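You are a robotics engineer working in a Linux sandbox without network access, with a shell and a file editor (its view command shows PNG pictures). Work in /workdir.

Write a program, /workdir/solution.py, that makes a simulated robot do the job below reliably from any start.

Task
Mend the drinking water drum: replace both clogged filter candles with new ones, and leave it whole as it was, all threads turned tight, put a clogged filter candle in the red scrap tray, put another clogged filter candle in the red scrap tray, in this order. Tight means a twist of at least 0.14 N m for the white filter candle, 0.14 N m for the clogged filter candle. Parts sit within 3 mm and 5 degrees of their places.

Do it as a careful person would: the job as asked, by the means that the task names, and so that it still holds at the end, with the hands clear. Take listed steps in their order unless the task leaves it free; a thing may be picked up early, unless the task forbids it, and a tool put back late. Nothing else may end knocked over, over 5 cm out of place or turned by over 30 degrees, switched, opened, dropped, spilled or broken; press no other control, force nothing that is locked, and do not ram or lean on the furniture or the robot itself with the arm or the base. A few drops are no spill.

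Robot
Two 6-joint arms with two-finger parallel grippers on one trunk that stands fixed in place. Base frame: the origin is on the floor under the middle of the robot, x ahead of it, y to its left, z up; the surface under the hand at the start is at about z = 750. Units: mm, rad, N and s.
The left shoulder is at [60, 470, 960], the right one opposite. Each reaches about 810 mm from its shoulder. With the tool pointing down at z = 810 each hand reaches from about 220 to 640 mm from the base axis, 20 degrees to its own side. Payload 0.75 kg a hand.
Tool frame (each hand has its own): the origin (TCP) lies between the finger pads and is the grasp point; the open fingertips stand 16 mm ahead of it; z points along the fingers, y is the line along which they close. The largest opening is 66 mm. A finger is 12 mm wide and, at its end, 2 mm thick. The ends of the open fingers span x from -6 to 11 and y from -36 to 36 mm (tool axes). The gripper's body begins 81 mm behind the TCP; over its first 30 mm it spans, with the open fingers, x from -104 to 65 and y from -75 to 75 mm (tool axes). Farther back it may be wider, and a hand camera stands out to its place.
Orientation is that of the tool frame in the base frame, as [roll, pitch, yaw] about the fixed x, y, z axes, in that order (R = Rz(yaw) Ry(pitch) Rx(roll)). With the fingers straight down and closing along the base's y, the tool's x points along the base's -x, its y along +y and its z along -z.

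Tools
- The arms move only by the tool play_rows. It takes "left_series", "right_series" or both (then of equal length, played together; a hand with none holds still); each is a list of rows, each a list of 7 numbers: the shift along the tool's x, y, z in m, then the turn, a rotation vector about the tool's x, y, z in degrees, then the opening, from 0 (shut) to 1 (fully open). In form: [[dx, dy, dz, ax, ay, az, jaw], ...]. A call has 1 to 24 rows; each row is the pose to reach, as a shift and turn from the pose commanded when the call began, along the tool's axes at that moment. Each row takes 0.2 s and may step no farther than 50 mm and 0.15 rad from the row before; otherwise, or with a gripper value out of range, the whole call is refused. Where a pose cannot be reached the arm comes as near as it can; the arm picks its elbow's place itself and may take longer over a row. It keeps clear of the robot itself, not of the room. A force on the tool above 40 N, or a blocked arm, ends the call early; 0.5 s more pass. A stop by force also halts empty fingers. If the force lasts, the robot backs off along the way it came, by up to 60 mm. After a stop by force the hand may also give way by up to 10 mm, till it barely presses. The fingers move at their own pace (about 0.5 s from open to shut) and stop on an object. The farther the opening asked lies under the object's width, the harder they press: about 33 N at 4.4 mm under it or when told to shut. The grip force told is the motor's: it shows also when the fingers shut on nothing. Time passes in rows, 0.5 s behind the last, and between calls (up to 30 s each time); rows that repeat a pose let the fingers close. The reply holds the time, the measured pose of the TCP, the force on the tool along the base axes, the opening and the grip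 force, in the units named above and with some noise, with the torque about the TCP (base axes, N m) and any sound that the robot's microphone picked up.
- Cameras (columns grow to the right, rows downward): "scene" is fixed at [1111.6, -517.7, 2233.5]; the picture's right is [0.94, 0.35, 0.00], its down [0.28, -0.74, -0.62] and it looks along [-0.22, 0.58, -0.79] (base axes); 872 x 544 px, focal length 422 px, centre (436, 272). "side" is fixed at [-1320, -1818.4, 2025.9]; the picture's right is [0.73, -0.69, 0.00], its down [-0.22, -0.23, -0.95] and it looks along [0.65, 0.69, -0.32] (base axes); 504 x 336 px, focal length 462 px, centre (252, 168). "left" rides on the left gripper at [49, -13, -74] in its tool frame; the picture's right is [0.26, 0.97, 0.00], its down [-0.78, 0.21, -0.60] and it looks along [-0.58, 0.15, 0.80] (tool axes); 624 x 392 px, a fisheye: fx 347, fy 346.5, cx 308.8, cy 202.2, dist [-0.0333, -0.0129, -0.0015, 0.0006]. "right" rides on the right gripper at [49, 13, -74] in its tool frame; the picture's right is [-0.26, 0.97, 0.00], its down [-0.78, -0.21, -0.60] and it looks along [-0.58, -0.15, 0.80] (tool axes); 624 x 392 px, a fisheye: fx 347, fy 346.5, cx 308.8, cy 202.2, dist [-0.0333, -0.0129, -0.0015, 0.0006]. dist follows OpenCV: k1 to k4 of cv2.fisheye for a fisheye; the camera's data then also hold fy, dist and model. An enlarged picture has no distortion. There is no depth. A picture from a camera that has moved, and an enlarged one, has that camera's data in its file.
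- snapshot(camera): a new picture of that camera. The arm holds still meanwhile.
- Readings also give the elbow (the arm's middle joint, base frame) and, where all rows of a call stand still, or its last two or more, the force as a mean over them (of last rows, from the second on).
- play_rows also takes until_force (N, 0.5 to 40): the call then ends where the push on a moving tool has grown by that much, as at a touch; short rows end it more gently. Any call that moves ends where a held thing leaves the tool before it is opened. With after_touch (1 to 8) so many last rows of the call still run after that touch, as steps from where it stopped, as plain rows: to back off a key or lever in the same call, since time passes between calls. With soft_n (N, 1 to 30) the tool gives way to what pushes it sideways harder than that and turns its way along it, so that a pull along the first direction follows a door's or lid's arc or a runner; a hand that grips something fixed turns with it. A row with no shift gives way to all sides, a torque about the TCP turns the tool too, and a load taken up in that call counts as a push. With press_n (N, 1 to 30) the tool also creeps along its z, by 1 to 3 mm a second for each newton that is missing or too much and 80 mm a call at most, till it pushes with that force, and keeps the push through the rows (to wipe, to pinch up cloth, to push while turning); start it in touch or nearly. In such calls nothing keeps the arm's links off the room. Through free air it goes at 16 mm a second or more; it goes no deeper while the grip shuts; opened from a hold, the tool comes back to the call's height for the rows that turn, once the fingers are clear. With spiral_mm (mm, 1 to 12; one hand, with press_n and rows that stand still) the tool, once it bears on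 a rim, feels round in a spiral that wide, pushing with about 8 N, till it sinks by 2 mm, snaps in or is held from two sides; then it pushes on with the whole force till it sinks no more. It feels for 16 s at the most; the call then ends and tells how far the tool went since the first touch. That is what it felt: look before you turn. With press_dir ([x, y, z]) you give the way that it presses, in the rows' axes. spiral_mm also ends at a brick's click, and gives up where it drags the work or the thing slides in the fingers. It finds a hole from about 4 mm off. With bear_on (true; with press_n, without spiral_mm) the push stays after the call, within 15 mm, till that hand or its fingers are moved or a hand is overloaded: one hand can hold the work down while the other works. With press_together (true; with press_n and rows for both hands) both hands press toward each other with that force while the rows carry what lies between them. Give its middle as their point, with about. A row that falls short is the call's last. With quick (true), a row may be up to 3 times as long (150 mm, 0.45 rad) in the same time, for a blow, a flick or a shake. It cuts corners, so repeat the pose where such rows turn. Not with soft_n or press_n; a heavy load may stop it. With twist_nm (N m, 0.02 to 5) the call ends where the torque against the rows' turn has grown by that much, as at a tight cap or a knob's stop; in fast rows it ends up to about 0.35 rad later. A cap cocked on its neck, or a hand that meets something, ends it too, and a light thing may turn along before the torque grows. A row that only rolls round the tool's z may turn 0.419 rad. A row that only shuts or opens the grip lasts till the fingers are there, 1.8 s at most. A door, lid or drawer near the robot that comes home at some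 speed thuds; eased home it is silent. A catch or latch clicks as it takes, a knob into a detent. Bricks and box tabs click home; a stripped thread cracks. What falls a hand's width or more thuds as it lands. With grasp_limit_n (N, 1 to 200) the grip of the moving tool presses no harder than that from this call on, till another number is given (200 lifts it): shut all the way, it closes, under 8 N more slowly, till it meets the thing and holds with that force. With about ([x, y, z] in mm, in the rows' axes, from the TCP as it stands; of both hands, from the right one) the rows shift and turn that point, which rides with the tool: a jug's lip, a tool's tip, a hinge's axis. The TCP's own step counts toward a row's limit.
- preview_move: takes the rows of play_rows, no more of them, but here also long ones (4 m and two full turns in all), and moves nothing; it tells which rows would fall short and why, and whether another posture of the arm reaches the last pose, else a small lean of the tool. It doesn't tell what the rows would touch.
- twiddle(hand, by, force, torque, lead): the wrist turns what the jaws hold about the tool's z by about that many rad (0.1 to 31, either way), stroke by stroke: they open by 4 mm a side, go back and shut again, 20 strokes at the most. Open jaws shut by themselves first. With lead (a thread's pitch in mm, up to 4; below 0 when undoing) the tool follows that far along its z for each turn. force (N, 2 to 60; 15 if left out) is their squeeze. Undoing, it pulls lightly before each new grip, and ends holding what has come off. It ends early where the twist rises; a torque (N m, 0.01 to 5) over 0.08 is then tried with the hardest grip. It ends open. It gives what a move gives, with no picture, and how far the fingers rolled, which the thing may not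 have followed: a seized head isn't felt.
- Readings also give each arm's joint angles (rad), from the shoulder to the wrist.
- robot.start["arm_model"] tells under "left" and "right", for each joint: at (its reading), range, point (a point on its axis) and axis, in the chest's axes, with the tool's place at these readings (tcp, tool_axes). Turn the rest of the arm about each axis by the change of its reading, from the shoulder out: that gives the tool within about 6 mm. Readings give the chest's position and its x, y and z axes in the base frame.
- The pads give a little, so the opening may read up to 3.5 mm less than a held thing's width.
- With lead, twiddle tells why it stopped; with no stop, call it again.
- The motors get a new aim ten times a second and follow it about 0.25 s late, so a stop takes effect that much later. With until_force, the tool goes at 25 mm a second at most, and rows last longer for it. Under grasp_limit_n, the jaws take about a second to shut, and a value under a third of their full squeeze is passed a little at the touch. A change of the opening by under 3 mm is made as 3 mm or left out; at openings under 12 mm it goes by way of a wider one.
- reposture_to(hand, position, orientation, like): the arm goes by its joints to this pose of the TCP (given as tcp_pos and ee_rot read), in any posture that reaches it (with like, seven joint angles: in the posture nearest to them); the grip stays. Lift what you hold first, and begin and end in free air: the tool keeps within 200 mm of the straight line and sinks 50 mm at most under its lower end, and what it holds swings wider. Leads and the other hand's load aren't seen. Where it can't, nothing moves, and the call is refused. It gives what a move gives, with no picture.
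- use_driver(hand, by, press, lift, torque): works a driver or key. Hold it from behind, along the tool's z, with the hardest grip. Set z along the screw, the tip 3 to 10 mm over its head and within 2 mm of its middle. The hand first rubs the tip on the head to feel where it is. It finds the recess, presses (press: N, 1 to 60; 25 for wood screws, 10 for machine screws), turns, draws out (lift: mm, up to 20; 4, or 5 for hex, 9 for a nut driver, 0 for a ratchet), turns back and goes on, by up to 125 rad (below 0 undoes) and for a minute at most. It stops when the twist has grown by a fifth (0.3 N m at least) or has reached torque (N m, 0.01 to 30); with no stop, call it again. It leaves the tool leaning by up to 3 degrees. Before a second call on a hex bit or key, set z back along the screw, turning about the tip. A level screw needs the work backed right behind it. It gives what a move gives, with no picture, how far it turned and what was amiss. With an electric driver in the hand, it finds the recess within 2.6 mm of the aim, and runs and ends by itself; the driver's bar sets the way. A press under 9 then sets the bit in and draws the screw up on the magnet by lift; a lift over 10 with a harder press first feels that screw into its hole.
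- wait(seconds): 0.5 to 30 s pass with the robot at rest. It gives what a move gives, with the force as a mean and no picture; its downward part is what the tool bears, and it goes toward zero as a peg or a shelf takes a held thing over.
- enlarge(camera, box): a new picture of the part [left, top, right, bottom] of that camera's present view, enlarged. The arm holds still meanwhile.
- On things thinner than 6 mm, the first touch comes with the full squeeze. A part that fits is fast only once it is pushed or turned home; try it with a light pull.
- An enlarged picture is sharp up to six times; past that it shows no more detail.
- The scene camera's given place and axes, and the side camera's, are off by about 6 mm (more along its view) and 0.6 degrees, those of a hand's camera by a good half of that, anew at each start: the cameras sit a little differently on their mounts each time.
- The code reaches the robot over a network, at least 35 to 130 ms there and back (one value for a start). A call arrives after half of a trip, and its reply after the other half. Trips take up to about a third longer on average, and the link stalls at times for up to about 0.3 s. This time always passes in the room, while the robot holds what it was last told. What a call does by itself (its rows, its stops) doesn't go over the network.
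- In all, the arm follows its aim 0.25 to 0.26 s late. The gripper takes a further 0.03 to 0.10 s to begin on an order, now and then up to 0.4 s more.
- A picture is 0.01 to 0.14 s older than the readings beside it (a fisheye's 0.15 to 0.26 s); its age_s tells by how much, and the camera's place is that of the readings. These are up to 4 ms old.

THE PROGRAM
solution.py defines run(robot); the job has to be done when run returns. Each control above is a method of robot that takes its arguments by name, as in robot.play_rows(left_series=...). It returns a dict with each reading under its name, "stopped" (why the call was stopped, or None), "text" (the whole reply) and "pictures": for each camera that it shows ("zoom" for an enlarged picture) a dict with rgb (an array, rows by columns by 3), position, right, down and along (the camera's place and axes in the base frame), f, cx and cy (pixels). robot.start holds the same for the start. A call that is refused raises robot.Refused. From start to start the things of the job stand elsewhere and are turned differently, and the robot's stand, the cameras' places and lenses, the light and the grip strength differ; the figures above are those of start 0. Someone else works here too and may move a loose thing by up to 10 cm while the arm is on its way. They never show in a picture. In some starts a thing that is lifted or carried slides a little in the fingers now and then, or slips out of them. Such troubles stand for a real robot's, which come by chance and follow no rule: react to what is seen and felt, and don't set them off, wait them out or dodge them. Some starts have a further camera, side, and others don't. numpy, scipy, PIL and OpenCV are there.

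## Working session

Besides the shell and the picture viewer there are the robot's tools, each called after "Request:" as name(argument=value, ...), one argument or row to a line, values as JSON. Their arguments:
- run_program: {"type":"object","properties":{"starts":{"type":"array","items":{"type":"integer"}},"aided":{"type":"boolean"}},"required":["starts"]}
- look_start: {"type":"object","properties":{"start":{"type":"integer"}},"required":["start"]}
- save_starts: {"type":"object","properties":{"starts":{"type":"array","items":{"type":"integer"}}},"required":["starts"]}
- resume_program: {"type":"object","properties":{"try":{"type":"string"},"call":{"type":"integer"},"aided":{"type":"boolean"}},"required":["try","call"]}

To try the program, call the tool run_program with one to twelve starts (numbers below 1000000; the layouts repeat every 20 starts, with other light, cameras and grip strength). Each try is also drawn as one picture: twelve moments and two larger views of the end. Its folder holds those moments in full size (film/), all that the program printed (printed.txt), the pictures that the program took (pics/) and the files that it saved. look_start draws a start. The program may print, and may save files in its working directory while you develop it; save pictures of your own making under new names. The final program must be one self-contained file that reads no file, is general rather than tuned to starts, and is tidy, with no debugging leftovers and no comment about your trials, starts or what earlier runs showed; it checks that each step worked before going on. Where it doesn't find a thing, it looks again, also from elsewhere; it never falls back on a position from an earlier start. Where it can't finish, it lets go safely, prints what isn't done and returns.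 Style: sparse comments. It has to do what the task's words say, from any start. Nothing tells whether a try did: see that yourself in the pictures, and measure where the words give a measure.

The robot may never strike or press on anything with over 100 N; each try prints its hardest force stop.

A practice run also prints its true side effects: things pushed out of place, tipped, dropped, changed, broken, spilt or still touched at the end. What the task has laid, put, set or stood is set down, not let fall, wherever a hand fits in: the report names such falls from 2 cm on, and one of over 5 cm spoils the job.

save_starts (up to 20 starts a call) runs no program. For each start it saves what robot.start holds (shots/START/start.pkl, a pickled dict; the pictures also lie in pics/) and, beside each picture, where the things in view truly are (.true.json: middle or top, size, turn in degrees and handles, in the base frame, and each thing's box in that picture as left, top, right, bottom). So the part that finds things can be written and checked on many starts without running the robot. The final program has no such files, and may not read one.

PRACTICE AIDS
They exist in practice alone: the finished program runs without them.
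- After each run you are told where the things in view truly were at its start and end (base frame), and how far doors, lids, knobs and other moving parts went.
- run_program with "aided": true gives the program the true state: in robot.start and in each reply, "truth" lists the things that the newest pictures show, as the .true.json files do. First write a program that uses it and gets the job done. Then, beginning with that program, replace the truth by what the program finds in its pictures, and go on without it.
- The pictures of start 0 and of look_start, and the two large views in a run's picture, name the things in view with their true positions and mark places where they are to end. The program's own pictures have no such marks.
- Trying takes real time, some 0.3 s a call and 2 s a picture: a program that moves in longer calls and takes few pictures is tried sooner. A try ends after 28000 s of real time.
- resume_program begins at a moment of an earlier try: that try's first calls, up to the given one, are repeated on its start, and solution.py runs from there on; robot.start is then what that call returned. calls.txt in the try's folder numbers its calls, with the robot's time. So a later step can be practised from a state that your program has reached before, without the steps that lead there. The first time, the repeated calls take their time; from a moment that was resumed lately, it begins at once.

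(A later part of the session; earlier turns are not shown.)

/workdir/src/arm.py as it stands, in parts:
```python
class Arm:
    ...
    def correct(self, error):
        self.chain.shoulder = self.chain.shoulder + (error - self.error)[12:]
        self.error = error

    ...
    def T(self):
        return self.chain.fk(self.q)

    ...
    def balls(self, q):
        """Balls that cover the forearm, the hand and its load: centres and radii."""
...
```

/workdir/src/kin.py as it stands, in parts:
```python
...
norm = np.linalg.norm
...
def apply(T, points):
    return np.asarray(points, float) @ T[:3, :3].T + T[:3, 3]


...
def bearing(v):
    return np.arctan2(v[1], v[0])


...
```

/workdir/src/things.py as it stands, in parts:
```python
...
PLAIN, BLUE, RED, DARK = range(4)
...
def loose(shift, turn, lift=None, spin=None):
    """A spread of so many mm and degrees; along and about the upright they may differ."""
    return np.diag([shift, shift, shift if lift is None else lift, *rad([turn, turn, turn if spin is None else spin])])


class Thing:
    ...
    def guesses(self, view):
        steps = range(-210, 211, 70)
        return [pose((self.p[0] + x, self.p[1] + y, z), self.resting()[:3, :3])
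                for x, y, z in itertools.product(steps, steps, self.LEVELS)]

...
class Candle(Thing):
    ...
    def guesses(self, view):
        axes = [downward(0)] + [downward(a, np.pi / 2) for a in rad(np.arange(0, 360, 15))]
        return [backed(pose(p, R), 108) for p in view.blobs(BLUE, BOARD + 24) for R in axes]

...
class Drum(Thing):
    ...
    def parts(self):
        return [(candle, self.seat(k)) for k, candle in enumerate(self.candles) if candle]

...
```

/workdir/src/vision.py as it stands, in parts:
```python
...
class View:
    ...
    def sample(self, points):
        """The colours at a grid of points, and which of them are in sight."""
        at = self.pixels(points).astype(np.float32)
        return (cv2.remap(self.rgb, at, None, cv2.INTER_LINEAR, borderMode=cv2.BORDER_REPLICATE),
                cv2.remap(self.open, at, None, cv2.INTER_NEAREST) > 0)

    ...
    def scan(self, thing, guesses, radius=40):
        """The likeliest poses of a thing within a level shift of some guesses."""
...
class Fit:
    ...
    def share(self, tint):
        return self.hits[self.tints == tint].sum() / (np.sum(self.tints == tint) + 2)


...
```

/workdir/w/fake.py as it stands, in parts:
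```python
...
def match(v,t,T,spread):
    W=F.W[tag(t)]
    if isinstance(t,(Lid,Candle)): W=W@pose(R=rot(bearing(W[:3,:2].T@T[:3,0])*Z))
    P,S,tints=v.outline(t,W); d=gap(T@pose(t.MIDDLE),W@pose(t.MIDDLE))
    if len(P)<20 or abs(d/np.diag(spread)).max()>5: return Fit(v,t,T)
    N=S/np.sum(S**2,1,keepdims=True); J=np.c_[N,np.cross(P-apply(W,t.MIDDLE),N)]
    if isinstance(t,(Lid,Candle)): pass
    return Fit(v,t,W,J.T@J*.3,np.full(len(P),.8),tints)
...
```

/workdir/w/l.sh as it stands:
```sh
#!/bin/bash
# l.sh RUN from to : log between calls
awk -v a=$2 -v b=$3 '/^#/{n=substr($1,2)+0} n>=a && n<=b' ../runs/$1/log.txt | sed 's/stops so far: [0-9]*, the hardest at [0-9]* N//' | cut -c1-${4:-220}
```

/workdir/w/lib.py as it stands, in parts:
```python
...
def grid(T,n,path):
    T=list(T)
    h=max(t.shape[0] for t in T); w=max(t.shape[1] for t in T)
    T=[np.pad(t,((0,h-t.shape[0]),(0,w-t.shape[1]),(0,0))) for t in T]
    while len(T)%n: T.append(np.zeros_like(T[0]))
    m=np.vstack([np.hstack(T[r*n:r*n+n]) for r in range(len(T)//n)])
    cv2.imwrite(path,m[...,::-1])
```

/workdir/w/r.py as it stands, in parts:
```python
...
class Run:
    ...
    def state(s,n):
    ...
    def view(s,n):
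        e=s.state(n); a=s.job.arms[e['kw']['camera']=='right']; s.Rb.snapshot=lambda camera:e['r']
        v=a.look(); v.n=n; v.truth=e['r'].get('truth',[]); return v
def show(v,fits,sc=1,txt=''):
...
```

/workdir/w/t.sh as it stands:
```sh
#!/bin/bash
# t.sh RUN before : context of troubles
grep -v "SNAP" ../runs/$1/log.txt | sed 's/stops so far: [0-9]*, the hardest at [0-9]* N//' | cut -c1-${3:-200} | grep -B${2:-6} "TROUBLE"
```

```bash
cd /workdir/w; ./t.sh 014_start26 7 230 | head -60; ./t.sh 014_start30 8 230; ./t.sh 014_start31 12 200 | head -50
```

```text
     turn True undone 0.2
     track drum 0.86/234 [426.3 205.  838.2] tilt 0.3 yaw 90.2 err [-3.7  5.   0.2] moved [-0.4 -1.2  0.2] 
#101 t271.3 turn.press l 2 [425.9, 150.0, 888.5] q [ 0.7   0.52  1.41  0.04  1.2  -2.76] F [15.6, -12.3, 24.8] tw 0.31 w 45.6
#102 t273.5 turn.roll l 9 [430.2, 161.1, 888.3] q [ 0.68  0.52  1.41  0.03  1.21 -1.97] F [-4.9, 6.4, -1.0] tw -0.02 w 45.6 stops so far: 1 stopped in row 8 (left hand): the arm was blocked (hand on the other arm); the commanded p
     turn False undone 0.99
#103 t274.8 turn.roll l 13 [432.3, 165.4, 888.8] q [ 0.68  0.52  1.41  0.03  1.22 -1.39] F [0.8, -1.4, 0.8] tw -0.15 w 45.6 stops so far: 2 stopped in row 4 (left hand): the arm was blocked (hand on the other arm); the commanded p
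     turn False undone 1.57
!! TROUBLE the clogged candle does not turn ['take_out']
#104 t275.7 release.press l 2 [432.6, 165.1, 889.0] q [ 0.68  0.52  1.41  0.03  1.22 -1.41] F [-12.3, 9.7, -8.2] tw -0.16 w 45.6 stops so far: 2
#105 t276.9 release.grip l 2 [433.4, 164.7, 890.1] q [ 0.68  0.52  1.4   0.03  1.22 -1.42] F [-6.4, 5.9, -4.7] tw -0.07 w 57.6 stops so far: 2
#106 t279.1 release.move l 8 [428.7, 156.2, 941.6] q [ 0.69  0.49  1.26  0.04  1.42 -1.43] F [3.6, -6.4, -16.7] tw -0.38 w 57.6 stops so far: 2
#107 t280.1 release.press r 2 [380.2, 88.0, 1025.8] q [ 1.09  0.59  0.97 -0.18  0.89  1.1 ] F [-4.0, -0.6, -0.9] tw -0.07 w 66.0 stops so far: 2
#108 t281.0 release.grip r 2 [380.4, 88.4, 1026.4] q [ 1.09  0.59  0.97 -0.18  0.89  1.1 ] F [-3.9, 0.8, -0.1] tw -0.12 w 66.0 stops so far: 2
#109 t282.4 release.move r 9 [378.8, 76.3, 1030.7] q [ 1.09  0.57  0.99 -0.2   0.94  1.06] F [-6.0, -13.2, -4.0] tw -0.0 w 66.0  stopped in row 4 (right hand): the force on the tool passed its limit at 40 N (the readings are from 
== take_out [0] try 1 t282.4
!! TROUBLE the left hand has no room or reach ['take_out', 'wrapped', 'turn', 'grip_socket', 'way_in', 'wrapped', 'choose']
--
#112 t286.7 release.move l 8 [424.5, 145.2, 994.9] q [ 0.71  0.52  1.05  0.04  1.64 -1.35] F [-16.0, 14.6, -5.8] tw 0.07 w 57.6 
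#113 t287.7 release.press r 2 [379.5, 80.5, 1041.4] q [ 1.09  0.57  0.96 -0.2   0.94  1.06] F [-5.4, -7.8, -4.7] tw -0.01 w 66.0 
#114 t288.7 release.grip r 2 [379.6, 80.6, 1041.7] q [ 1.09  0.57  0.96 -0.2   0.94  1.06] F [-4.3, -7.1, -4.2] tw -0.07 w 66.0 
#115 t290.9 release.move r 8 [353.0, 47.8, 1092.5] q [ 1.11  0.4   1.07 -0.2   0.99  1.09] F [10.5, 21.4, 6.1] tw 0.0 w 66.0 
== take_out [0] try 2 t290.9
     plan [ 0.71  0.46  1.23  0.    1.46 -2.95] [427. 155. 890.] [ 0. -0. -1.]
#116 t292.2 close_on.grip l 2 [423.7, 144.5, 994.4] q [ 0.71  0.52  1.04  0.04  1.64 -1.35] F [-14.9, 14.6, -7.1] tw -0.04 w 65.6 
!! TROUBLE the left hand has no free way ['take_out', 'wrapped', 'turn', 'grip_socket', 'close_on', 'go']
     track drum 0.79/179 [495.8 180.2 838.6] tilt 0.1 yaw 88.3 err [2.8 1.2 0.6] moved [-0.5  0.2  0.6] 
#382 t626.5 snug.press l 2 [492.0, 131.3, 887.6] q [ 0.67  0.81  0.89 -0.    1.48 -1.09] F [-2.1, 0.7, 18.1] tw -0.25 w 45.8
#383 t627.3 snug.roll l 1 [492.0, 131.3, 887.6] q [ 0.67  0.81  0.89 -0.    1.48 -1.1 ] F [-1.5, 0.7, 17.2] tw -0.28 w 45.8
#384 t628.1 snug.roll l 1 [491.9, 131.3, 887.6] q [ 0.67  0.81  0.89 -0.    1.48 -1.11] F [-2.7, 0.3, 18.4] tw -0.27 w 45.8
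#385 t628.9 snug.roll l 1 [491.9, 131.4, 887.6] q [ 0.67  0.81  0.89 -0.    1.48 -1.12] F [11.9, -10.2, 23.0] tw -0.25 w 45.8
#386 t629.6 snug.roll l 1 [491.8, 131.4, 887.6] q [ 0.67  0.81  0.89 -0.    1.48 -1.13] F [11.9, -10.7, 23.2] tw -0.27 w 45.8
#387 t630.4 snug.roll l 1 [491.8, 131.5, 887.6] q [ 0.67  0.81  0.89 -0.    1.48 -1.14] F [11.1, -10.5, 23.8] tw -0.26 w 45.8
#388 t631.7 snug.roll l 1 [491.5, 131.4, 887.3] q [ 0.67  0.81  0.89 -0.    1.48 -1.15] F [-1.8, 0.9, 1.1] tw -0.04 w 45.8  stopped in row 1 (left hand): the force on the tool passed its limit at 40 N (the readings are from after 
!! TROUBLE the left arm was stopped ['fit', '_test', 'wrapped', 'snug', 'roll', 'play', 'ended']
--
#811 t1253.7 close_on.grip r 2 [509.2, -32.9, 780.2] q [ 0.78  0.88  1.22 -0.03  0.52 -0.04] F [-8.4, -7.1, 4.1] tw -0.03 w 44.8 
#812 t1255.7 pick_up.move r 7 [507.8, -35.8, 832.0] q [ 0.78  0.79  1.21 -0.03  0.65 -0.04] F [-0.1, 0.8, -10.2] tw -0.01 w 44.8 
     track clogged0 0.82/138 [506.4 -35.3 837.8] tilt 89.0 err [1.4 3.7 2.8] moved [-0.3 -0.5  0.2] 
     plan [ 0.32  0.53  1.54 -0.61  0.8   0.8 ] [ 559. -359.  848.] [ 0.44 -0.29 -0.85]
#814 t1260.9 lay.go r 17 [597.0, -379.1, 939.6] q [ 0.33  0.42  1.52 -0.63  0.83  0.81] F [18.4, 6.6, -5.4] tw 0.03 w 44.8 
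#815 t1262.7 lay.go r 6 [589.5, -384.0, 869.6] q [ 0.33  0.55  1.53 -0.64  0.83  0.77] F [3.3, 1.3, 3.3] tw 0.09 w 44.8 
     track clogged0 0.78/139 [ 586.2 -379.   870.7] tilt 89.7 err [3.2 3.  1.7] moved [-0.1 -0.   0. ] 
     track tray 0.41/14 [ 578.9 -335.6  786.3] tilt 0.0 yaw 0.1 err [ 5.9 -0.6  0.3] moved [ 0.1 -1.9  0.3] UNSURE
!! TROUBLE the red scrap tray was not seen at its place ['scrap', 'lay', 'see']
#626 t961.7 put_in.move l 2 [472.1, 259.4, 910.6] q [ 0.47  0.43  1.48  0.    1.23 -1.05] F [16.7, -7.3, -3.2] tw -0.05 w 45.8
#627 t962.7 put_in.move l 2 [471.1, 260.6, 908.3] q [ 0.47  0.43  1.48  0.    1.24 -1.02] F [-7.0, 2.9, -1.1] tw 0.05 w 45.8
     track drum 0.81/149 [472.7 210.7 838.2] tilt 0.1 yaw 84.9 err [ 0.7 -1.3  0.2] moved [1.9 3.  0.2] 
     track new1 0.59/120 [471.9 257.1 869.6] tilt 0.5 err [ 0.9 -0.9  0.6] moved [ 0.  -0.2 -0.3] 
     gauge [ 6.7 20.3]
#629 t964.1 put_in.move l 2 [477.4, 267.6, 910.0] q [ 0.46  0.43  1.47 -0.01  1.24 -1.07] F [-7.0, 2.2, 0.3] tw -0.05 w 45.8
#630 t965.1 put_in.move l 2 [476.8, 267.8, 909.1] q [ 0.46  0.43  1.47 -0.01  1.24 -1.07] F [15.8, -8.2, -2.8] tw -0.04 w 45.8
#631 t966.1 put_in.move l 2 [474.8, 266.1, 909.8] q [ 0.46  0.43  1.48  0.    1.24 -1.05] F [16.2, -9.6, -2.5] tw 0.07 w 45.8
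#632 t967.0 put_in.move l 2 [476.2, 268.0, 909.9] q [ 0.46  0.43  1.48 -0.01  1.23 -1.04] F [-7.6, 2.9, 0.1] tw -0.01 w 45.8
     track drum 0.79/146 [471.4 208.1 838.7] tilt 0.3 yaw 84.9 err [-0.6 -3.9  0.7] moved [-1.  -2.1  0.7] 
     track new1 0.50/120 [476.3 262.6 871.5] tilt 0.1 err [ 0.3 -3.4  1.5] moved [-0.   0.   0.1] UNSURE
     find new1 None
!! TROUBLE the new candle was not seen at its place ['fit', 'put_in', 'see']
--
     track drum 0.82/389 [468.5 215.2 838.4] tilt 0.1 yaw 86.6 err [ 0.5 -0.8  0.4] moved [-5.2  3.2  0.4] 
#667 t1014.1 close_on.move l 2 [469.7, 266.3, 938.4] q [ 0.46  0.39  1.45 -0.    1.31  2.97] F [16.2, -7.1, 0.3] tw -0.04 w 65.8
     track drum 0.83/365 [468.1 215.  838.5] tilt 0.1 yaw 86.7 err [ 0.1 -1.   0.5] moved [-0.5 -0.   0.5] 
#669 t1016.2 close_on.move l 6 [469.0, 266.9, 898.1] q [ 0.46  0.42  1.52 -0.    1.19  2.94] F [0.7, -2.3, 5.5] tw 0.0 w 65.8
#670 t1017.1 close_on.move l 2 [469.0, 267.0, 895.4] q [ 0.46  0.43  1.52 -0.    1.19  2.94] F [-4.3, 0.6, 3.5] tw 0.04 w 65.8
#671 t1018.8 close_on.grip l 2 [469.2, 267.2, 894.5] q [0.46 0.43 1.52 0.   1.19 2.94] F [-15.3, 5.7, 1.1] tw -0.01 w 45.8
#672 t1019.8 turn.press l 2 [469.3, 267.3, 894.4] q [ 0.46  0.43  1.52 -0.    1.19  2.94] F [-4.4, 2.2, 13.1] tw 0.01 w 45.8
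#673 t1023.8 turn.roll l 15 [467.8, 267.8, 892.5] q [ 0.46  0.44  1.52 -0.01  1.2  -2.93] F [1.3, -0.8, 17.3] tw -0.08 w 45.8
#674 t1024.8 release.press l 2 [467.8, 267.8, 892.6] q [ 0.46  0.44  1.52 -0.01  1.2  -2.94] F [-5.6, 1.9, 1.5] tw 0.01 w 45.8
#675 t1026.2 release.grip l 2 [467.9, 267.8, 892.7] q [ 0.46  0.44  1.52 -0.01  1.2  -2.94] F [-5.4, 2.2, -1.3] tw -0.03 w 57.7
#676 t1028.0 release.move l 6 [468.8, 266.9, 937.7] q [ 0.46  0.39  1.44 -0.01  1.32 -2.94] F [1.8, -0.9, -7.1] tw 0.03 w 57.7
#677 t1031.8 grip_socket.roll l 15 [471.0, 266.6, 943.0] q [ 0.46  0.39  1.43 -0.    1.33  2.95] F [8.9, -4.4, -0.5] tw 0.06 w 57.7
!! TROUBLE the left hand has no room or reach ['fit', 'wrapped', 'turn', 'grip_socket', 'bring_near', 'slide', 'wrapped', 'choose']
#678 t1032.8 release.press l 2 [473.0, 265.6, 943.9] q [ 0.46  0.39  1.42 -0.    1.33  2.95] F [-10.9, 5.2, -4.9] tw -0.01 w 57.7
#679 t1033.8 release.grip l 2 [473.2, 265.5, 944.1] q [ 0.46  0.39  1.42 -0.    1.33  2.95] F [-9.6, 4.4, -4.0] tw 0.03 w 57.7
#680 t1036.0 release.move l 8 [474.0, 265.0, 1012.7] q [ 0.46  0.36  1.23 -0.    1.55  2.95] F [2.4, -0.1, -7.3] tw 0.05 w 57.7
== fit [1] try 2 t1036.0
!! TROUBLE the left hand has no room or reach ['fit', 'wrapped', 'turn', 'grip_socket', 'bring_near', 'slide', 'wrapped', 'choose']
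== fit [1] try 3 t1036.0
!! TROUBLE the left hand has no room or reach ['fit', 'wrapped', 'turn', 'grip_socket', 'bring_near', 'slide', 'wrapped', 'choose']
== fit [1] try 4 t1036.0
!! TROUBLE the left hand has no room or reach ['fit', 'wrapped', 'turn', 'grip_socket', 'bring_near', 'slide', 'wrapped', 'choose']
```

```bash
cd /workdir/w; ./l.sh 014_start26 62 100 220 | sed 's/filt\[.*//; s/drum\[[0-9,]*\]y-90t0//; s/whit\[[-0-9,]*\]y-90t0//g'; grep -h "find \|ERR" ../runs/014*/log.txt | grep -v "lid\|tray\|new" | cut -c1-160
```

```text
#62 t162.6 lower.move l 13 [602.2, 389.0, 818.9] q [ 0.06  0.64  1.52  0.4   0.65 -0.79] F [3.9, 0.4, 4.3] tw 0.06 w 30.8
#63 t164.4 lower.move l 6 [602.9, 388.2, 804.3] q [ 0.06  0.66  1.53  0.43  0.61 -0.82] F [2.0, 0.8, 7.0] tw 0.04 w 30.8
#64 t165.4 release.press l 2 [603.9, 387.8, 805.3] q [ 0.06  0.66  1.53  0.43  0.61 -0.83] F [-9.5, 0.3, -0.8] tw 0.04 w 30.8
#65 t166.5 release.grip l 2 [604.9, 387.7, 806.8] q [ 0.06  0.66  1.52  0.43  0.62 -0.83] F [-10.6, 0.4, -1.6] tw -0.02 w 58.0
#66 t168.9 release.move l 9 [580.5, 405.3, 868.0] q [ 0.03  0.48  1.6   0.39  0.73 -0.79] F [16.4, -1.8, -5.5] tw 0.01 w 58.0
#67 SNAP l open_drum.see drum[607,379,780]y-91t0   DRUM[430,200,838]y-90t0 chai[630,501,459]y-4t0 
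     track lid 0.85/143 [602.8 383.  779.5] tilt 0.1 err [-4.2  4.  -0.5] moved [ 3.1 -3.8 -0.7] 
== find_sockets [] try 0 t168.9
     plan [ 0.62  0.15  1.31 -0.    1.68 -0.26] [ 387.  234. 1081.] [ 0. -0. -1.]
#68 t173.7 look_at.go l 10 [498.9, 280.5, 1034.2] q [ 0.32  0.19  1.45  0.22  1.19 -0.52] F [1.6, 0.1, -7.5] tw 0.06 w 58.0
#69 t175.9 look_at.go l 8 [386.2, 226.3, 1084.6] q [ 0.61  0.15  1.3   0.06  1.67 -0.25] F [3.4, -0.7, -5.0] tw 0.03 w 58.0
#70 SNAP l seek.look_at drum[607,379,780]y-91t0   clog[430,250,849]y-90t0 clog[430,150,849]y-90t0 DRUM[430,200,838]y-90t0
     find drum None
     plan [ 0.72  0.23  1.2  -0.    1.71  0.73] [ 380.  192. 1081.] [ 0.  0. -1.]
#71 t185.9 look_at.go l 13 [377.5, 185.7, 1083.5] q [0.71 0.23 1.2  0.05 1.7  0.74] F [-12.4, 12.4, -9.3] tw 0.01 w 58.0
#72 SNAP l seek.look_at drum[607,379,780]y-91t0   clog[430,250,849]y-90t0 clog[430,150,849]y-90t0 DRUM[430,200,838]y-90t0
     find drum None
     plan [-0.05 -0.69  2.07  0.01  1.23 -1.87] [ 310.  479. 1114.] [ 0.51  0.01 -0.86]
#73 t198.3 look_at.go l 24 [339.2, 434.1, 1130.5] q [ 0.08 -0.55  1.91  0.07  1.29 -1.43] F [9.6, -1.9, 8.3] tw -0.0 w 58.0
#74 t200.8 look_at.go l 9 [310.3, 470.8, 1123.9] q [-0.07 -0.72  2.07  0.08  1.21 -1.9 ] F [8.4, -1.1, 8.7] tw 0.01 w 58.0
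#75 SNAP l seek.look_at drum[607,379,780]y-91t0   clog[430,250,849]y-90t0 clog[430,150,849]y-90t0 DRUM[430,200,838]y-90t0
     find drum None
     plan [ 1.1   0.34  0.93 -0.16  1.68  0.4 ] [ 307.   57. 1119.] [ 0.23 -0.1  -0.97]
#76 t212.7 look_at.go l 24 [324.5, 79.4, 1129.3] q [ 1.02  0.27  0.99 -0.1   1.64  0.27] F [-9.8, 15.9, -13.0] tw 0.05 w 58.0
#77 t214.2 look_at.go l 5 [303.1, 51.7, 1121.1] q [ 1.09  0.34  0.92 -0.11  1.67  0.41] F [-8.7, 18.6, -13.1] tw 0.04 w 58.0
#78 SNAP l seek.look_at drum[607,379,780]y-91t0   clog[430,250,849]y-90t0 clog[430,150,849]y-90t0 DRUM[430,200,838]y-90t0
     find drum None
     plan [0.52 0.14 1.3  0.06 1.17 1.2 ] [ 489.  212. 1114.] [ 0.41 -0.3  -0.86]
#79 t222.2 look_at.go l 19 [492.4, 204.1, 1104.8] q [0.51 0.17 1.3  0.12 1.15 1.21] F [16.5, -9.9, 7.4] tw 0.04 w 58.0
#80 SNAP l seek.look_at drum[607,379,780]y-91t0   clog[430,250,849]y-90t0 clog[430,150,849]y-90t0 DRUM[430,200,838]y-90t0 
     find drum None
     plan [ 0.74 -0.12  1.43  0.33  1.98  0.56] [ 226.  236. 1156.] [-0.31 -0.12 -0.94]
#81 t230.5 look_at.go l 16 [222.1, 231.5, 1163.5] q [ 0.73 -0.14  1.43  0.39  1.96  0.55] F [6.6, -5.2, 2.7] tw -0.06 w 58.0
#82 SNAP l seek.look_at drum[607,379,780]y-91t0   clog[430,250,849]y-90t0 clog[430,150,849]y-90t0 DRUM[430,200,838]y-90t0
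     find drum None
#83 t237.0 park.go l 15 [339.9, 376.4, 1282.9] q [ 0.29 -0.46  1.4   0.04  1.48 -0.01] F [0.8, -2.0, -6.1] tw -0.01 w 58.0
     plan [ 1.17  0.59  0.98 -0.08  0.84  1.21] [ 327.  123. 1031.] [ 0.32  0.59 -0.74]
#84 t242.7 look_at.go r 24 [330.6, 116.1, 1027.7] q [ 1.17  0.58  0.99 -0.13  0.86  1.13] F [-8.7, -22.8, -5.5] tw 0.02 w 66.0
#85 t243.6 look_at.go r 2 [328.5, 119.1, 1025.9] q [ 1.18  0.59  0.99 -0.14  0.85  1.14] F [-7.7, -19.8, -4.0] tw -0.07 w 66.0
#86 SNAP r seek.look_at drum[607,379,780]y-91t0   clog[430,250,849]y-90t0 clog[430,150,849]y-90t0 DRUM[430,200,838]y-90t0
     find drum 0.76/346 [427.3 206.7 839.8] tilt 0.3 yaw 91.3 err [-2.7  6.7  1.8]
     track drum 0.76/347 [427.5 206.8 839.7] tilt 0.3 yaw 91.3 err [-2.5  6.8  1.7] moved [0.1 0.  1.7] 
== take_out [0] try 0 t243.6
     plan [ 0.7   0.46  1.23 -0.    1.46 -2.95] [429. 156. 890.] [ 0. -0. -1.]
#87 t248.2 close_on.grip l 2 [339.6, 378.2, 1286.3] q [ 0.29 -0.46  1.39  0.04  1.48 -0.01] F [4.1, 1.0, 2.2] tw 0.01 w 66.0
#88 t250.9 close_on.go l 8 [249.2, 405.4, 1351.7] q [ 0.26 -0.72  1.39  0.07  1.48 -0.04] F [4.5, 1.8, 7.6] tw 0.03 w 66.0
#89 t256.3 close_on.go l 24 [411.4, 263.7, 1185.4] q [ 0.5  -0.08  1.31  0.06  1.45 -1.65] F [-10.4, 5.9, -10.2] tw -0.03 w 66.0
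#90 t261.1 close_on.go l 21 [429.9, 147.7, 967.6] q [ 0.69  0.46  1.22  0.05  1.43 -2.97] F [-14.4, 12.8, -4.4] tw -0.07 w 66.0
#91 SNAP l close_on.see drum[607,379,780]y-91t0   clog[430,250,849]y-90t0 clog[430,150,849]y-90t0 DRUM[430,200,838]y-90t0 
     track drum 0.86/345 [424.8 204.9 838.3] tilt 0.3 yaw 91.0 err [-5.2  4.9  0.3] moved [-2.3 -1.5  0.3] 
#92 t262.6 close_on.move l 4 [425.0, 149.2, 936.0] q [ 0.7   0.47  1.31  0.06  1.34 -2.94] F [2.2, -0.8, 6.0] tw 0.05 w 66.0
#93 SNAP l close_on.see drum[607,379,780]y-91t0   clog[430,250,849]y-90t0 clog[430,150,849]y-90t0 DRUM[430,200,838]y-90t0 
     track drum 0.90/317 [427.1 206.5 838.1] tilt 0.3 yaw 89.7 err [-2.9  6.5  0.1] moved [1.9 1.3 0.1] 
#94 t264.6 close_on.move l 6 [427.4, 152.7, 890.5] q [ 0.69  0.52  1.4   0.05  1.21 -2.99] F [1.6, -2.7, 5.0] tw -0.05 w 66.0
#95 t265.5 close_on.move l 2 [425.3, 151.0, 888.2] q [ 0.7   0.52  1.4   0.05  1.21 -2.96] F [-8.1, 7.1, 1.2] tw 0.03 w 66.0
#96 t266.5 close_on.move l 2 [426.4, 150.4, 888.7] q [ 0.7   0.52  1.4   0.04  1.21 -2.96] F [-12.6, 11.8, -1.5] tw 0.0 w 66.0
#97 t267.7 close_on.grip l 2 [426.3, 149.9, 888.7] q [ 0.7   0.52  1.4   0.04  1.21 -2.96] F [-9.0, 8.6, 1.3] tw -0.01 w 45.6
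#98 t268.6 turn.press l 2 [426.4, 149.9, 888.4] q [ 0.7   0.52  1.4   0.04  1.21 -2.96] F [8.1, -6.9, 23.5] tw 0.06 w 45.6
#99 t270.0 turn.roll l 4 [426.0, 149.7, 888.6] q [ 0.7   0.52  1.4   0.04  1.21 -2.76] F [-6.9, 5.1, 17.8] tw 0.34 w 45.6
     turn True undone 0.2
#100 SNAP l loosen.see drum[607,379,780]y-91t0   clog[430,250,849]y-90t0 clog[430,150,849]y-78t0 DRUM[430,200,838]y-90t0 
     track drum 0.86/234 [426.3 205.  838.2] tilt 0.3 yaw 90.2 err [-3.7  5.   0.2] moved [-0.4 -1.2  0.2] 
   ERR [-0.48 -0.11  0.18  0.55  0.18  2.07] [ 2.89 -4.98 -4.54] [-0.04  0.28  0.02] [-0.06  0.66  0.65]
   ERR [-0.71 -0.18 -0.22  2.82 -0.36 -4.11] [-0.55  3.75  3.49] [ 0.02 -0.32 -0.11] [ 0.06 -0.66 -0.34]
     find drum 0.73/343 [429.4 250.5 837.7] tilt 0.7 yaw 89.7 err [-0.6  0.5 -0.3]
     find drum 0.69/318 [434.  254.4 837.8] tilt 0.2 yaw 89.5 err [-1.   0.4 -0.2]
   ERR [ 0.36  0.17  0.68 -1.37 -1.79  0.42] [ 2.67  0.08 -1.4 ] [-0.3  -0.11 -0.02] [ 0.03 -1.22  1.1 ]
   ERR [ 0.47 -0.05 -0.34 -1.39  0.99  0.22] [ 0.13  0.91 -0.02] [-0.12  0.31 -0.01] [-0.03  1.22  0.17]
     find drum 0.74/325 [431.  148.8 837.1] tilt 0.7 yaw 88.7 err [ 1.  -1.2 -0.9]
     find drum 0.71/323 [430.1 155.  837.2] tilt 0.8 yaw 72.7 err [ 1.1 -1.  -0.8]
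   ERR [-0.36 -0.41  0.34  3.    1.04  4.21] [1.97 0.75 0.16] [-0.06 -0.1  -0.08] [0.23 2.26 0.38]
   ERR [ 0.57 -0.44  0.47 -1.58  1.66 -0.11] [-0.94 -1.47  1.2 ] [-0.2   0.27  0.01] [-0.23 -2.26  0.48]
     find drum None
     find drum 0.72/325 [524.3 246.9 838.6] tilt 0.8 yaw 89.6 err [-5.7 -3.1  0.6]
   ERR [-0.96  0.03  0.13  3.12  1.64  0.92] [-1.11 -2.43 -3.71] [-0.41 -0.17  0.02] [0.16 3.42 1.08]
   ERR [-0.31 -0.07 -0.29  2.13  1.55  0.18] [1.36 0.63 0.12] [ 0.16 -0.21 -0.  ] [-0.16 -3.42  0.2 ]
     find drum None
     find drum 0.72/310 [472.6 351.4 837.9] tilt 0.3 yaw 89.2 err [-7.4  1.4 -0.1]
   ERR [ 0.61  0.03 -0.   -3.18  1.05  0.14] [-3.46  0.92  0.43] [ 0.02 -0.33 -0.  ] [-0.21 -0.38 -0.32]
   ERR [-0.26 -0.43  0.47  2.56 -1.25  4.64] [-3.11  3.96  0.95] [-0.08  0.1   0.01] [0.21 0.37 1.1 ]
     find drum None
     find drum None
     find drum None
     find drum None
     find drum None
     find drum None
     find drum 0.76/346 [427.3 206.7 839.8] tilt 0.3 yaw 91.3 err [-2.7  6.7  1.8]
     find drum 0.63/317 [422.1 220.7 838.2] tilt 0.4 yaw 110.2 err [-0.9  6.7  0.2]
   ERR [-0.82 -0.31  0.37  0.92  1.09  1.11] [-1.92  2.19  2.06] [-0.32 -0.42 -0.04] [0.64 1.13 0.29]
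   ERR [ 1.81  0.06 -0.48 -2.64 -1.08 -1.73] [-0.2   0.59 -1.87] [-0.19 -0.13 -0.03] [-0.64 -1.13 -0.2 ]
     find drum 0.79/315 [426.  353.4 838.8] tilt 0.5 yaw 90.1 err [-4.   3.4  0.8]
   ERR [ 0.08 -0.18  0.21  0.06 -1.13 -0.9 ] [-4.88  0.92 -0.62] [-0.14  0.05  0.02] [-0.08  0.51  0.49]
   ERR [-0.27 -0.61  0.47  1.5  -1.31  0.32] [ 1.11 -0.25 -4.75] [-0.18 -0.08  0.01] [ 0.08 -0.51 -0.17]
     find drum 0.67/301 [532.6 150.2 838. ] tilt 0.3 yaw 89.4 err [ 2.6  0.2 -0. ]
     find drum None
     find drum 0.64/324 [537.7 148.7 838.2] tilt 0.3 yaw 93.2 err [ 1.7 -0.3  0.2]
   ERR [-0.03  0.11 -0.14  0.53 -0.15  0.48] [ 2.29 -6.86 -5.38] [0.05 0.29 0.07] [ 0.09 -0.31  0.76]
   ERR [ 0.33 -0.11 -0.02 -1.73  0.59 -1.52] [2.76 1.34 1.67] [-0.04 -0.07 -0.03] [-0.09  0.31 -0.11]
     find drum None
     find drum None
     find drum 0.83/253 [482.5 196.3 838.8] tilt 0.4 yaw 90.3 err [ 2.5 -3.7  0.8]
   ERR [-0.46 -0.23  0.36  0.28  0.82 -2.22] [ 4.87  2.77 -3.6 ] [-0.29 -0.05 -0.02] [ 0.4  -0.46  0.72]
   ERR [ 1.17 -0.31  0.04 -1.94 -1.58 -1.08] [-1.67  0.44  4.59] [-0.09 -0.25 -0.03] [-0.4   0.46 -0.23]
     find drum None
     find drum None
     find drum 0.81/298 [532.7 299.1 839.2] tilt 0.5 yaw 91.4 err [ 2.7 -0.9  1.2]
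     find drum 0.68/326 [521.6 305.7 838.3] tilt 0.4 yaw 93.2 err [-2.4  0.7  0.3]
   ERR [ 1.54  0.29 -0.58 -3.06 -2.23 -1.54] [ 0.04 -0.79  4.05] [ 0.14 -0.14  0.03] [-0.41 -0.56 -0.42]
   ERR [-0.17 -0.51  0.47 -0.71 -0.3   0.65] [-0.85  1.38  2.82] [-0.11  0.14 -0.01] [0.41 0.57 0.24]
     find drum None
     find drum None
     find drum 0.77/245 [543.3 343.8 839.5] tilt 0.6 yaw 89.9 err [13.3 -6.2  1.5]
```

```bash
cd /workdir/w; cat > t30.py <<'E'
from r import *
names='f1a f2a f3a f4a f1b f2b f3b f4b h1 h2 h3 h4 wrist cam b1 b2 a0 a1 a2 a3 a4 a5'.split()
for name in sorted(os.listdir('../runs')):
    if name[:3] not in('014',): continue
    R=Run(name); j=R.job
    for e in R.LOG:
        if 'hand_over' in e['who'] and e['who'][-1]=='grip' and e['who'][-2]=='close_on' and e['kw'].get('left_series',e['kw'].get('right_series'))[-1][6]==0:
            R.state(e['n']+1 if False else e['n']); out=[]
            giver=j.left if j.left.held else j.right; hold=giver.hold; c=giver.held
            for a in j.arms: a.held=None
            for mode in('true','read'):
                B=[]
                for a in j.arms:
                    err=a.error.copy()
                    if mode=='read': a.correct(err*0)
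                    B.append(a.balls(a.raw+a.offset)); a.correct(err)
                d=norm(B[0][0][:,None]-B[1][0],axis=2)-B[0][1][:,None]-B[1][1]
                o=np.argsort(d.ravel())[:3]
                out.append(mode+' '+' '.join(f"{names[i//len(names)]}/{names[i%len(names)]}:{d.ravel()[i]:.0f}" for i in o))
            ang=np.degrees(np.arccos(j.left.T[:3,2]@j.right.T[:3,2]))
            print(name[4:],e['n'],giver.side[0],f'{ang:.0f}',*out,(j.left.T[:3,3]-j.right.T[:3,3]).round())
E
python t30.py
```

```text
start20 152 l 60 true f1b/f3b:11 f1a/f3a:12 f4a/cam:13 read f4a/cam:8 f3a/cam:9 f1b/f3b:11 [-10.  18.  41.]
start20 201 r 59 true f1b/f3b:8 f1a/f3a:10 f4a/cam:12 read f4a/cam:7 f3a/cam:7 f1b/f3b:9 [-8. 17. 42.]
start20 496 l 60 true f1b/f3b:12 f1a/f3a:12 f4a/cam:14 read f4a/cam:8 f3a/cam:9 f1b/f3b:12 [-12.  18.  40.]
start20 540 r 60 true f1b/f3b:9 f1a/f3a:9 f4a/cam:14 read f4a/cam:8 f1b/f3b:9 f1a/f3a:10 [-11.  18.  38.]
start21 149 l 61 true f1a/f3a:10 f1b/f3b:13 f2a/f3a:16 read f1a/f3a:18 f1b/f3b:18 f1a/f2a:23 [-8. 23. 38.]
start21 190 r 60 true f1a/f3a:11 f1b/f3b:13 f2a/f3a:17 read f1b/f3b:18 f1a/f3a:18 f4a/cam:22 [-7. 23. 38.]
start21 535 l 60 true f1a/f3a:7 f1b/f3b:10 f2a/f3a:12 read f1a/f3a:14 f1b/f3b:15 f4a/cam:19 [-7. 19. 38.]
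start21 576 r 61 true f1b/f3b:11 f1a/f3a:11 f2b/f3b:16 read f1b/f3b:12 f1a/f3a:15 f4a/cam:18 [ 3. 31. 31.]
start25 155 l 59 true f1a/f3a:12 f1b/f3b:13 f4a/cam:15 read f4a/cam:1 f3a/cam:3 f1b/f3b:7 [-9. 19. 37.]
start25 201 r 52 true f4a/cam:6 b1/wrist:8 f1a/f3a:8 read f4a/cam:-5 f3a/cam:-4 b1/a0:-0 [-9. 18. 45.]
start26 218 l 61 true f1b/f3b:12 f1a/f3a:13 f4a/cam:16 read f1a/f3a:11 f2a/f4a:16 f1a/f4a:16 [-11.  19.  39.]
start26 260 r 60 true f1a/f3a:9 f1b/f3b:10 f2a/f3a:14 read f1a/f3a:7 f2a/f4a:11 f1a/f4a:12 [-9. 18. 39.]
start26 521 l 60 true f1b/f3b:10 f1a/f3a:11 f4a/cam:13 read f1a/f3a:9 f2a/f4a:13 f1a/f4a:14 [-10.  18.  38.]
start26 573 r 61 true f1a/f3a:12 f1b/f3b:12 f4a/cam:16 read f1a/f3a:8 f2a/f4a:12 f1a/f4a:12 [-3. 22. 40.]
start27 149 l 59 true f1a/f3a:9 f1b/f3b:11 f2a/f3a:14 read f1b/f3b:10 f4a/cam:10 f1b/f2b:14 [ 0. 21. 39.]
start27 195 r 60 true f1a/f3a:13 f1b/f3b:15 f2a/f3a:18 read f1b/f3b:15 f4a/cam:16 f3a/cam:18 [ 1. 25. 39.]
start30 163 l 60 true f1a/f3a:13 f1b/f3b:13 f4a/cam:16 read f1a/f3a:14 f4a/cam:18 f1b/f3b:18 [-13.  19.  36.]
start30 200 r 60 true f1a/f3a:6 f1b/f3b:8 f2a/f3a:11 read f1a/f3a:7 f1b/f3b:11 f2a/f4a:13 [ 3. 28. 32.]
start30 527 l 61 true f1a/f3a:7 f1b/f3b:9 f2a/f3a:12 read f1a/f3a:8 f1b/f3b:12 f4a/cam:13 [-3. 28. 31.]
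start30 574 r 64 true f1a/f3a:7 f1b/f3b:9 f2a/f3a:13 read f1a/f3a:9 f1b/f3b:12 f2a/f3a:14 [ 0. 28. 30.]
start31 159 l 59 true f3a/cam:14 f4a/cam:15 f1b/f3b:15 read f1b/f3b:13 f3a/cam:15 f4a/cam:15 [-11.  21.  47.]
start31 203 r 60 true f1a/f3a:9 f1b/f3b:11 f4a/cam:14 read f1b/f3b:9 f1a/f3a:11 f2b/f3b:14 [-8. 19. 38.]
start31 567 l 60 true f1a/f3a:13 f1b/f3b:14 f4a/cam:16 read f1b/f3b:12 f1a/f3a:15 f4a/cam:16 [-10.  21.  43.]
start31 611 r 61 true f1b/f3b:12 f1a/f3a:13 f2b/f3b:17 read f1b/f3b:11 f1b/f2b:15 f2b/f3b:15 [ 1. 24. 38.]
start32 151 l 61 true f1a/f3a:11 f1b/f3b:12 f4a/cam:16 read f1b/f3b:14 f4a/cam:18 f1a/f3a:18 [-7. 31. 33.]
start32 194 r 58 true f1a/f3a:8 f1b/f3b:9 f4a/cam:12 read f1b/f3b:11 f4a/cam:13 f3a/cam:15 [-3. 27. 35.]
start32 490 l 60 true f1b/f3b:7 f1a/f3a:10 f4a/cam:10 read f1b/f3b:9 f4a/cam:13 f3a/cam:14 [-7. 29. 34.]
start32 531 r 58 true f1b/f3b:8 f1a/f3a:9 f4a/cam:12 read f1b/f3b:8 f4a/cam:13 f2b/f4b:14 [-1. 20. 39.]
```

```bash
cd /workdir/w; cat > t31.py <<'E'
from r import *
ims=[]
for name,n,tags in [('014_start31',633,['new1']),('014_start25',219,['new0']),('014_start25',244,['new0']),('014_start26',70,[]),('014_start26',80,[]),('014_start30',816,['tray'])]:
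    R=Run(name); v=R.view(n); fits=[]
    for e in R.EV:
        if e['n']==n and e['tag'] in tags and e['kind']=='track':
            f=Fit(v,R.T[e['tag']],e['T']); f.support=e['support']; fits.append(f)
    ims.append(show(v,fits,1))
grid(ims,2,'o.png')
E
python t31.py
```

```text
(no output)
```

View /workdir/w/o.png

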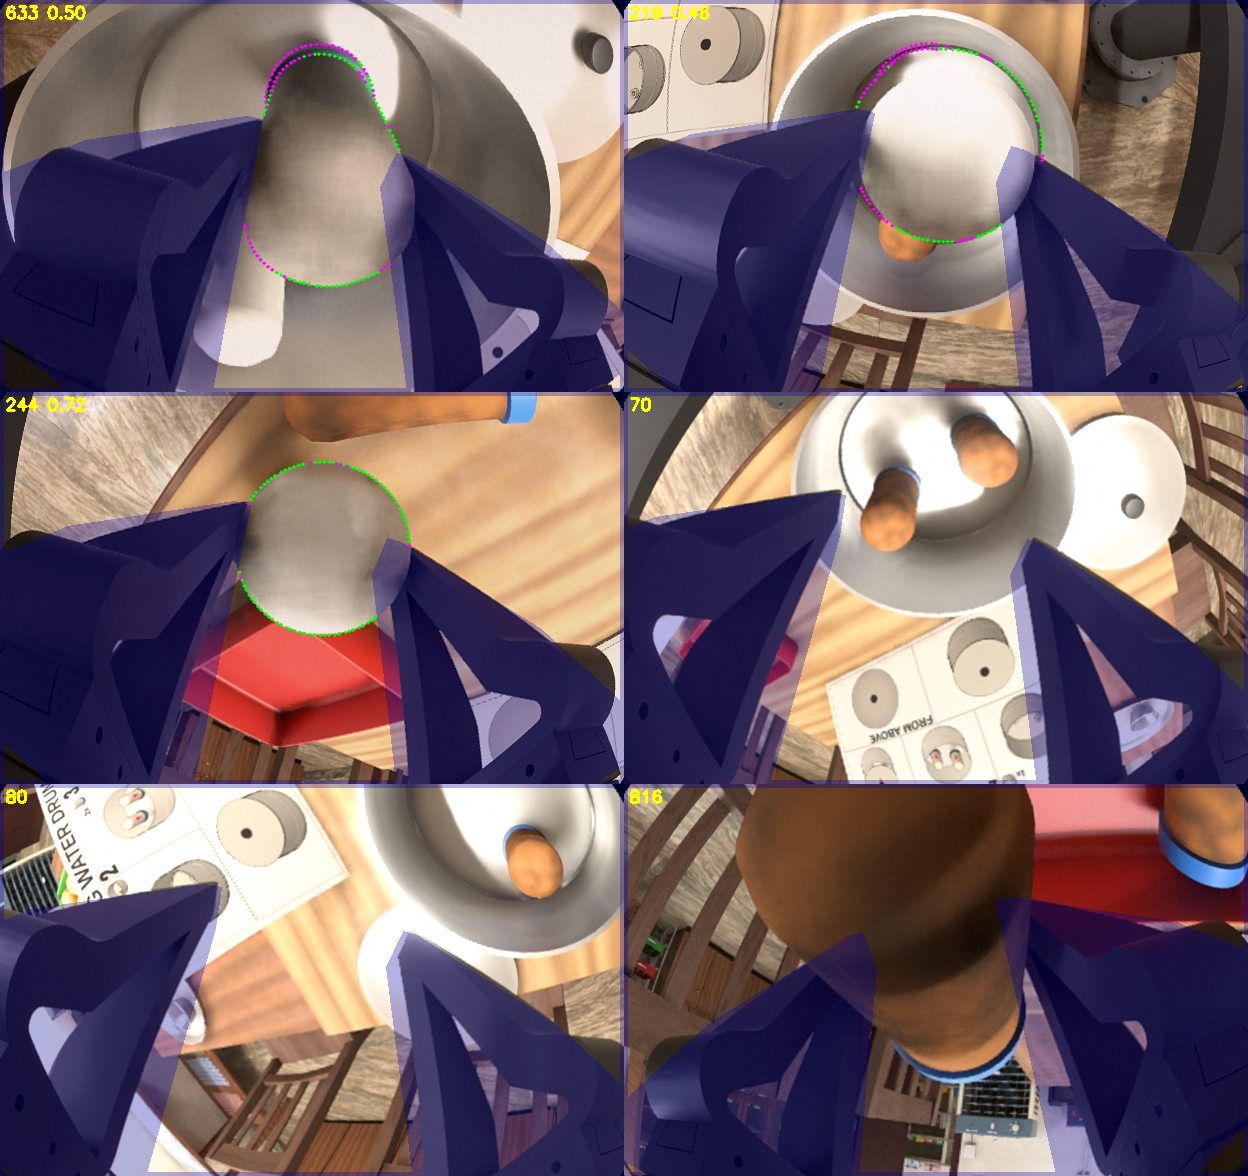

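```bash
cd /workdir/w; cat > t32.py <<'E'
from r import *
for name in sorted(os.listdir('../runs')):
    if name[:3]!='014': continue
    R=Run(name); j=R.job
    for e in R.EV:
        if e['kind']=='find' and e['tag']=='drum':
            v=R.view(e['n']); d=j.drum; t0=time.time()
            fits=[v.match(d,T,loose(6,3)) for T in v.scan(d,d.guesses(v),40)]
            f=max(fits,key=lambda f:f.hits.sum()*f.support); tr=[o for o in v.truth if o['name']=='filter drum']
            cols=[]
            for c,T in d.parts():
                colours = v.sample(apply(f.T@T, np.outer(range(15, 80, 4), Z))[None])[0][0]
                red, _, blue = colours[np.argsort(-colours.sum(1))[:6]].mean(0) + 5; cols.append(round(float(np.log(red/blue)),2))
            print(name[4:],e['n'],e['T'] is not None,f'{f.support:.2f}/{len(f.hits)} blue {f.share(BLUE):.2f}/{(f.tints==BLUE).sum()}',cols,f.T[:3,3].round(),round(np.degrees(bearing(f.T[:3,0]))),tr and (tr[0]['centre'],tr[0]['yaw']),round(time.time()-t0,1), [f'{g.support:.2f}/{g.share(BLUE):.2f}/{np.degrees(bearing(g.T[:3,0])):.0f}' for g in fits[1:5]])
E
python t32.py
```

```text
start20 75 True 0.73/343 blue 0.38/40 [0.89, 0.77] [429. 251. 759.] 90 ([430.0, 250.0, 838.0], -90.0) 3.2 ['0.58/0.03/158', '0.51/0.05/62', '0.73/0.39/89', '0.49/0.01/29']
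start20 671 True 0.69/318 blue 0.39/54 [-0.0, 0.0] [434. 255. 759.] 89 ([435.0, 254.0, 838.0], -90.0) 2.9 ['0.69/0.39/89', '0.56/0.02/29', '0.54/0.01/120', '0.54/0.01/47']
start21 67 True 0.74/325 blue 0.37/62 [0.73, 0.64] [431. 148. 758.] 89 ([430.0, 150.0, 838.0], -90.0) 3.0 ['0.51/0.06/54', '0.52/0.07/74', '0.53/0.01/36', '0.51/0.02/164']
start21 720 True 0.71/323 blue 0.46/63 [-0.12, -0.12] [429. 154. 758.] 73 ([429.0, 156.0, 838.0], -106.0) 2.9 ['0.71/0.47/72', '0.51/0.01/37', '0.51/0.01/148', '0.67/0.42/73']
start22 76 False 0.51/325 blue 0.13/63 [0.75, 0.62] [522. 241. 760.] 89 ([530.0, 250.0, 838.0], -90.0) 3.0 ['0.49/0.12/89', '0.34/0.01/51', '0.34/0.02/158', '0.33/0.00/169']
start22 79 True 0.72/325 blue 0.31/55 [0.85, 0.76] [525. 248. 760.] 90 ([530.0, 250.0, 838.0], -90.0) 3.0 ['0.71/0.29/89', '0.57/0.04/33', '0.67/0.31/90', '0.56/0.02/55']
start25 72 False 0.67/310 blue 0.14/64 [0.75, 0.72] [471. 349. 759.] 89 ([480.0, 350.0, 838.0], -90.0) 3.0 ['0.50/0.02/58', '0.51/0.00/169', '0.67/0.13/89', '0.50/0.02/137']
start25 74 True 0.72/310 blue 0.38/53 [0.86, 0.91] [472. 352. 759.] 89 ([480.0, 350.0, 838.0], -90.0) 3.0 ['0.72/0.36/89', '0.71/0.37/89', '0.55/0.05/32', '0.51/0.02/153']
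start26 70 False 0.69/316 blue 0.25/61 [0.85, 0.77] [428. 204. 759.] 90 ([430.0, 200.0, 838.0], -90.0) 3.0 ['0.48/0.06/73', '0.47/0.05/56', '0.47/0.01/4', '0.36/0.03/153']
start26 72 False 0.59/319 blue 0.10/64 [0.7, 0.73] [426. 205. 759.] 90 ([430.0, 200.0, 838.0], -90.0) 3.0 ['0.39/0.01/121', '0.59/0.11/90', '0.56/0.12/89', '0.40/0.01/146']
start26 75 False 0.81/237 blue 0.45/16 [0.92, 0.43] [426. 202. 759.] 91 ([430.0, 200.0, 838.0], -90.0) 2.5 ['0.65/0.00/119', '0.64/0.00/25', '0.64/0.03/147', '0.80/0.44/90']
start26 78 False 0.68/255 blue 0.16/34 [0.76, 0.91] [430. 206. 760.] 90 ([430.0, 200.0, 838.0], -90.0) 2.8 ['0.54/0.08/28', '0.68/0.14/90', '0.48/0.04/123', '0.50/0.05/144']
start26 80 False 0.54/205 blue 0.54/30 [-0.0, 0.75] [429. 209. 751.] 90 ([430.0, 200.0, 838.0], -90.0) 3.0 ['0.42/0.01/30', '0.47/0.51/80', '0.54/0.54/90', '0.43/0.00/51']
start26 82 False 0.52/279 blue 0.13/50 [0.72, 0.68] [430. 211. 760.] 93 ([430.0, 200.0, 838.0], -90.0) 2.7 ['0.51/0.13/88', '0.41/0.02/163', '0.42/0.05/4', '0.52/0.13/93']
start26 86 True 0.76/346 blue 0.28/47 [0.89, 1.01] [427. 207. 761.] 91 ([430.0, 200.0, 838.0], -90.0) 3.1 ['0.76/0.27/92', '0.61/0.14/30', '0.49/0.04/121', '0.53/0.01/62']
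start26 686 True 0.63/317 blue 0.31/61 [0.01, 0.0] [423. 221. 759.] 110 ([423.0, 214.0, 838.0], -70.0) 2.9 ['0.50/0.06/96', '0.51/0.04/167', '0.49/0.04/83', '0.49/0.01/153']
start27 67 True 0.79/315 blue 0.41/56 [0.93, 0.87] [426. 353. 760.] 90 ([430.0, 350.0, 838.0], -90.0) 3.0 ['0.58/0.05/66', '0.78/0.40/90', '0.58/0.03/27', '0.60/0.01/144']
start30 67 True 0.67/301 blue 0.27/47 [0.76, 0.62] [532. 150. 759.] 89 ([530.0, 150.0, 838.0], -90.0) 2.8 ['0.68/0.29/89', '0.46/0.04/150', '0.38/0.01/22', '0.43/0.02/42']
start30 736 False 0.58/315 blue 0.23/61 [-0.01, -0.01] [539. 151. 759.] 94 ([536.0, 149.0, 838.0], -87.0) 3.0 ['0.44/0.01/42', '0.54/0.23/94', '0.43/0.01/66', '0.58/0.23/95']
start30 738 True 0.64/324 blue 0.26/63 [-0.01, -0.02] [538. 149. 759.] 93 ([536.0, 149.0, 838.0], -87.0) 3.0 ['0.64/0.26/93', '0.44/0.01/120', '0.48/0.00/12', '0.46/0.01/35']
start31 67 False 0.70/319 blue 0.20/62 [0.87, 0.81] [480. 196. 758.] 89 ([480.0, 200.0, 838.0], -90.0) 3.0 ['0.69/0.20/89', '0.50/0.03/152', '0.69/0.21/89', '0.50/0.02/40']
start31 69 False 0.71/316 blue 0.17/62 [0.8, 0.91] [480. 197. 759.] 89 ([480.0, 200.0, 838.0], -90.0) 3.0 ['0.70/0.15/89', '0.51/0.00/10', '0.54/0.00/140', '0.70/0.17/90']
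start31 72 True 0.83/253 blue 0.50/14 [0.96, 0.93] [482. 196. 760.] 90 ([480.0, 200.0, 838.0], -90.0) 2.6 ['0.66/0.07/146', '0.80/0.41/90', '0.82/0.50/91', '0.59/0.02/28']
start32 67 False 0.70/322 blue 0.23/62 [0.7, 0.65] [527. 299. 759.] 90 ([530.0, 300.0, 838.0], -90.0) 3.0 ['0.50/0.02/49', '0.50/0.03/154', '0.68/0.22/90', '0.49/0.01/21']
start32 69 False 0.72/324 blue 0.20/62 [0.65, 0.73] [529. 304. 759.] 91 ([530.0, 300.0, 838.0], -90.0) 3.1 ['0.57/0.06/105', '0.51/0.01/18', '0.53/0.03/45', '0.71/0.19/90']
start32 72 True 0.81/298 blue 0.39/34 [0.84, 0.82] [533. 299. 760.] 91 ([530.0, 300.0, 838.0], -90.0) 2.7 ['0.65/0.09/76', '0.63/0.05/150', '0.61/0.00/22', '0.63/0.04/118']
start32 669 True 0.68/326 blue 0.31/62 [-0.04, -0.04] [521. 305. 759.] 93 ([524.0, 305.0, 838.0], -88.0) 3.0 ['0.67/0.31/93', '0.50/0.00/166', '0.50/0.01/46', '0.68/0.31/93']
start39 67 False 0.61/321 blue 0.13/64 [0.73, 0.73] [538. 344. 759.] 89 ([530.0, 350.0, 838.0], -90.0) 3.0 ['0.46/0.02/58', '0.46/0.01/170', '0.45/0.01/36', '0.60/0.13/89']
start39 69 False 0.68/328 blue 0.20/63 [0.78, 0.86] [539. 346. 759.] 89 ([530.0, 350.0, 838.0], -90.0) 3.0 ['0.50/0.04/107', '0.50/0.04/28', '0.49/0.01/147', '0.47/0.04/119']
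start39 72 True 0.77/245 blue 0.50/26 [0.89, 0.85] [543. 343. 761.] 90 ([530.0, 350.0, 838.0], -90.0) 2.4 ['0.58/0.05/145', '0.58/0.06/146', '0.53/0.08/165', '0.74/0.45/89']
```

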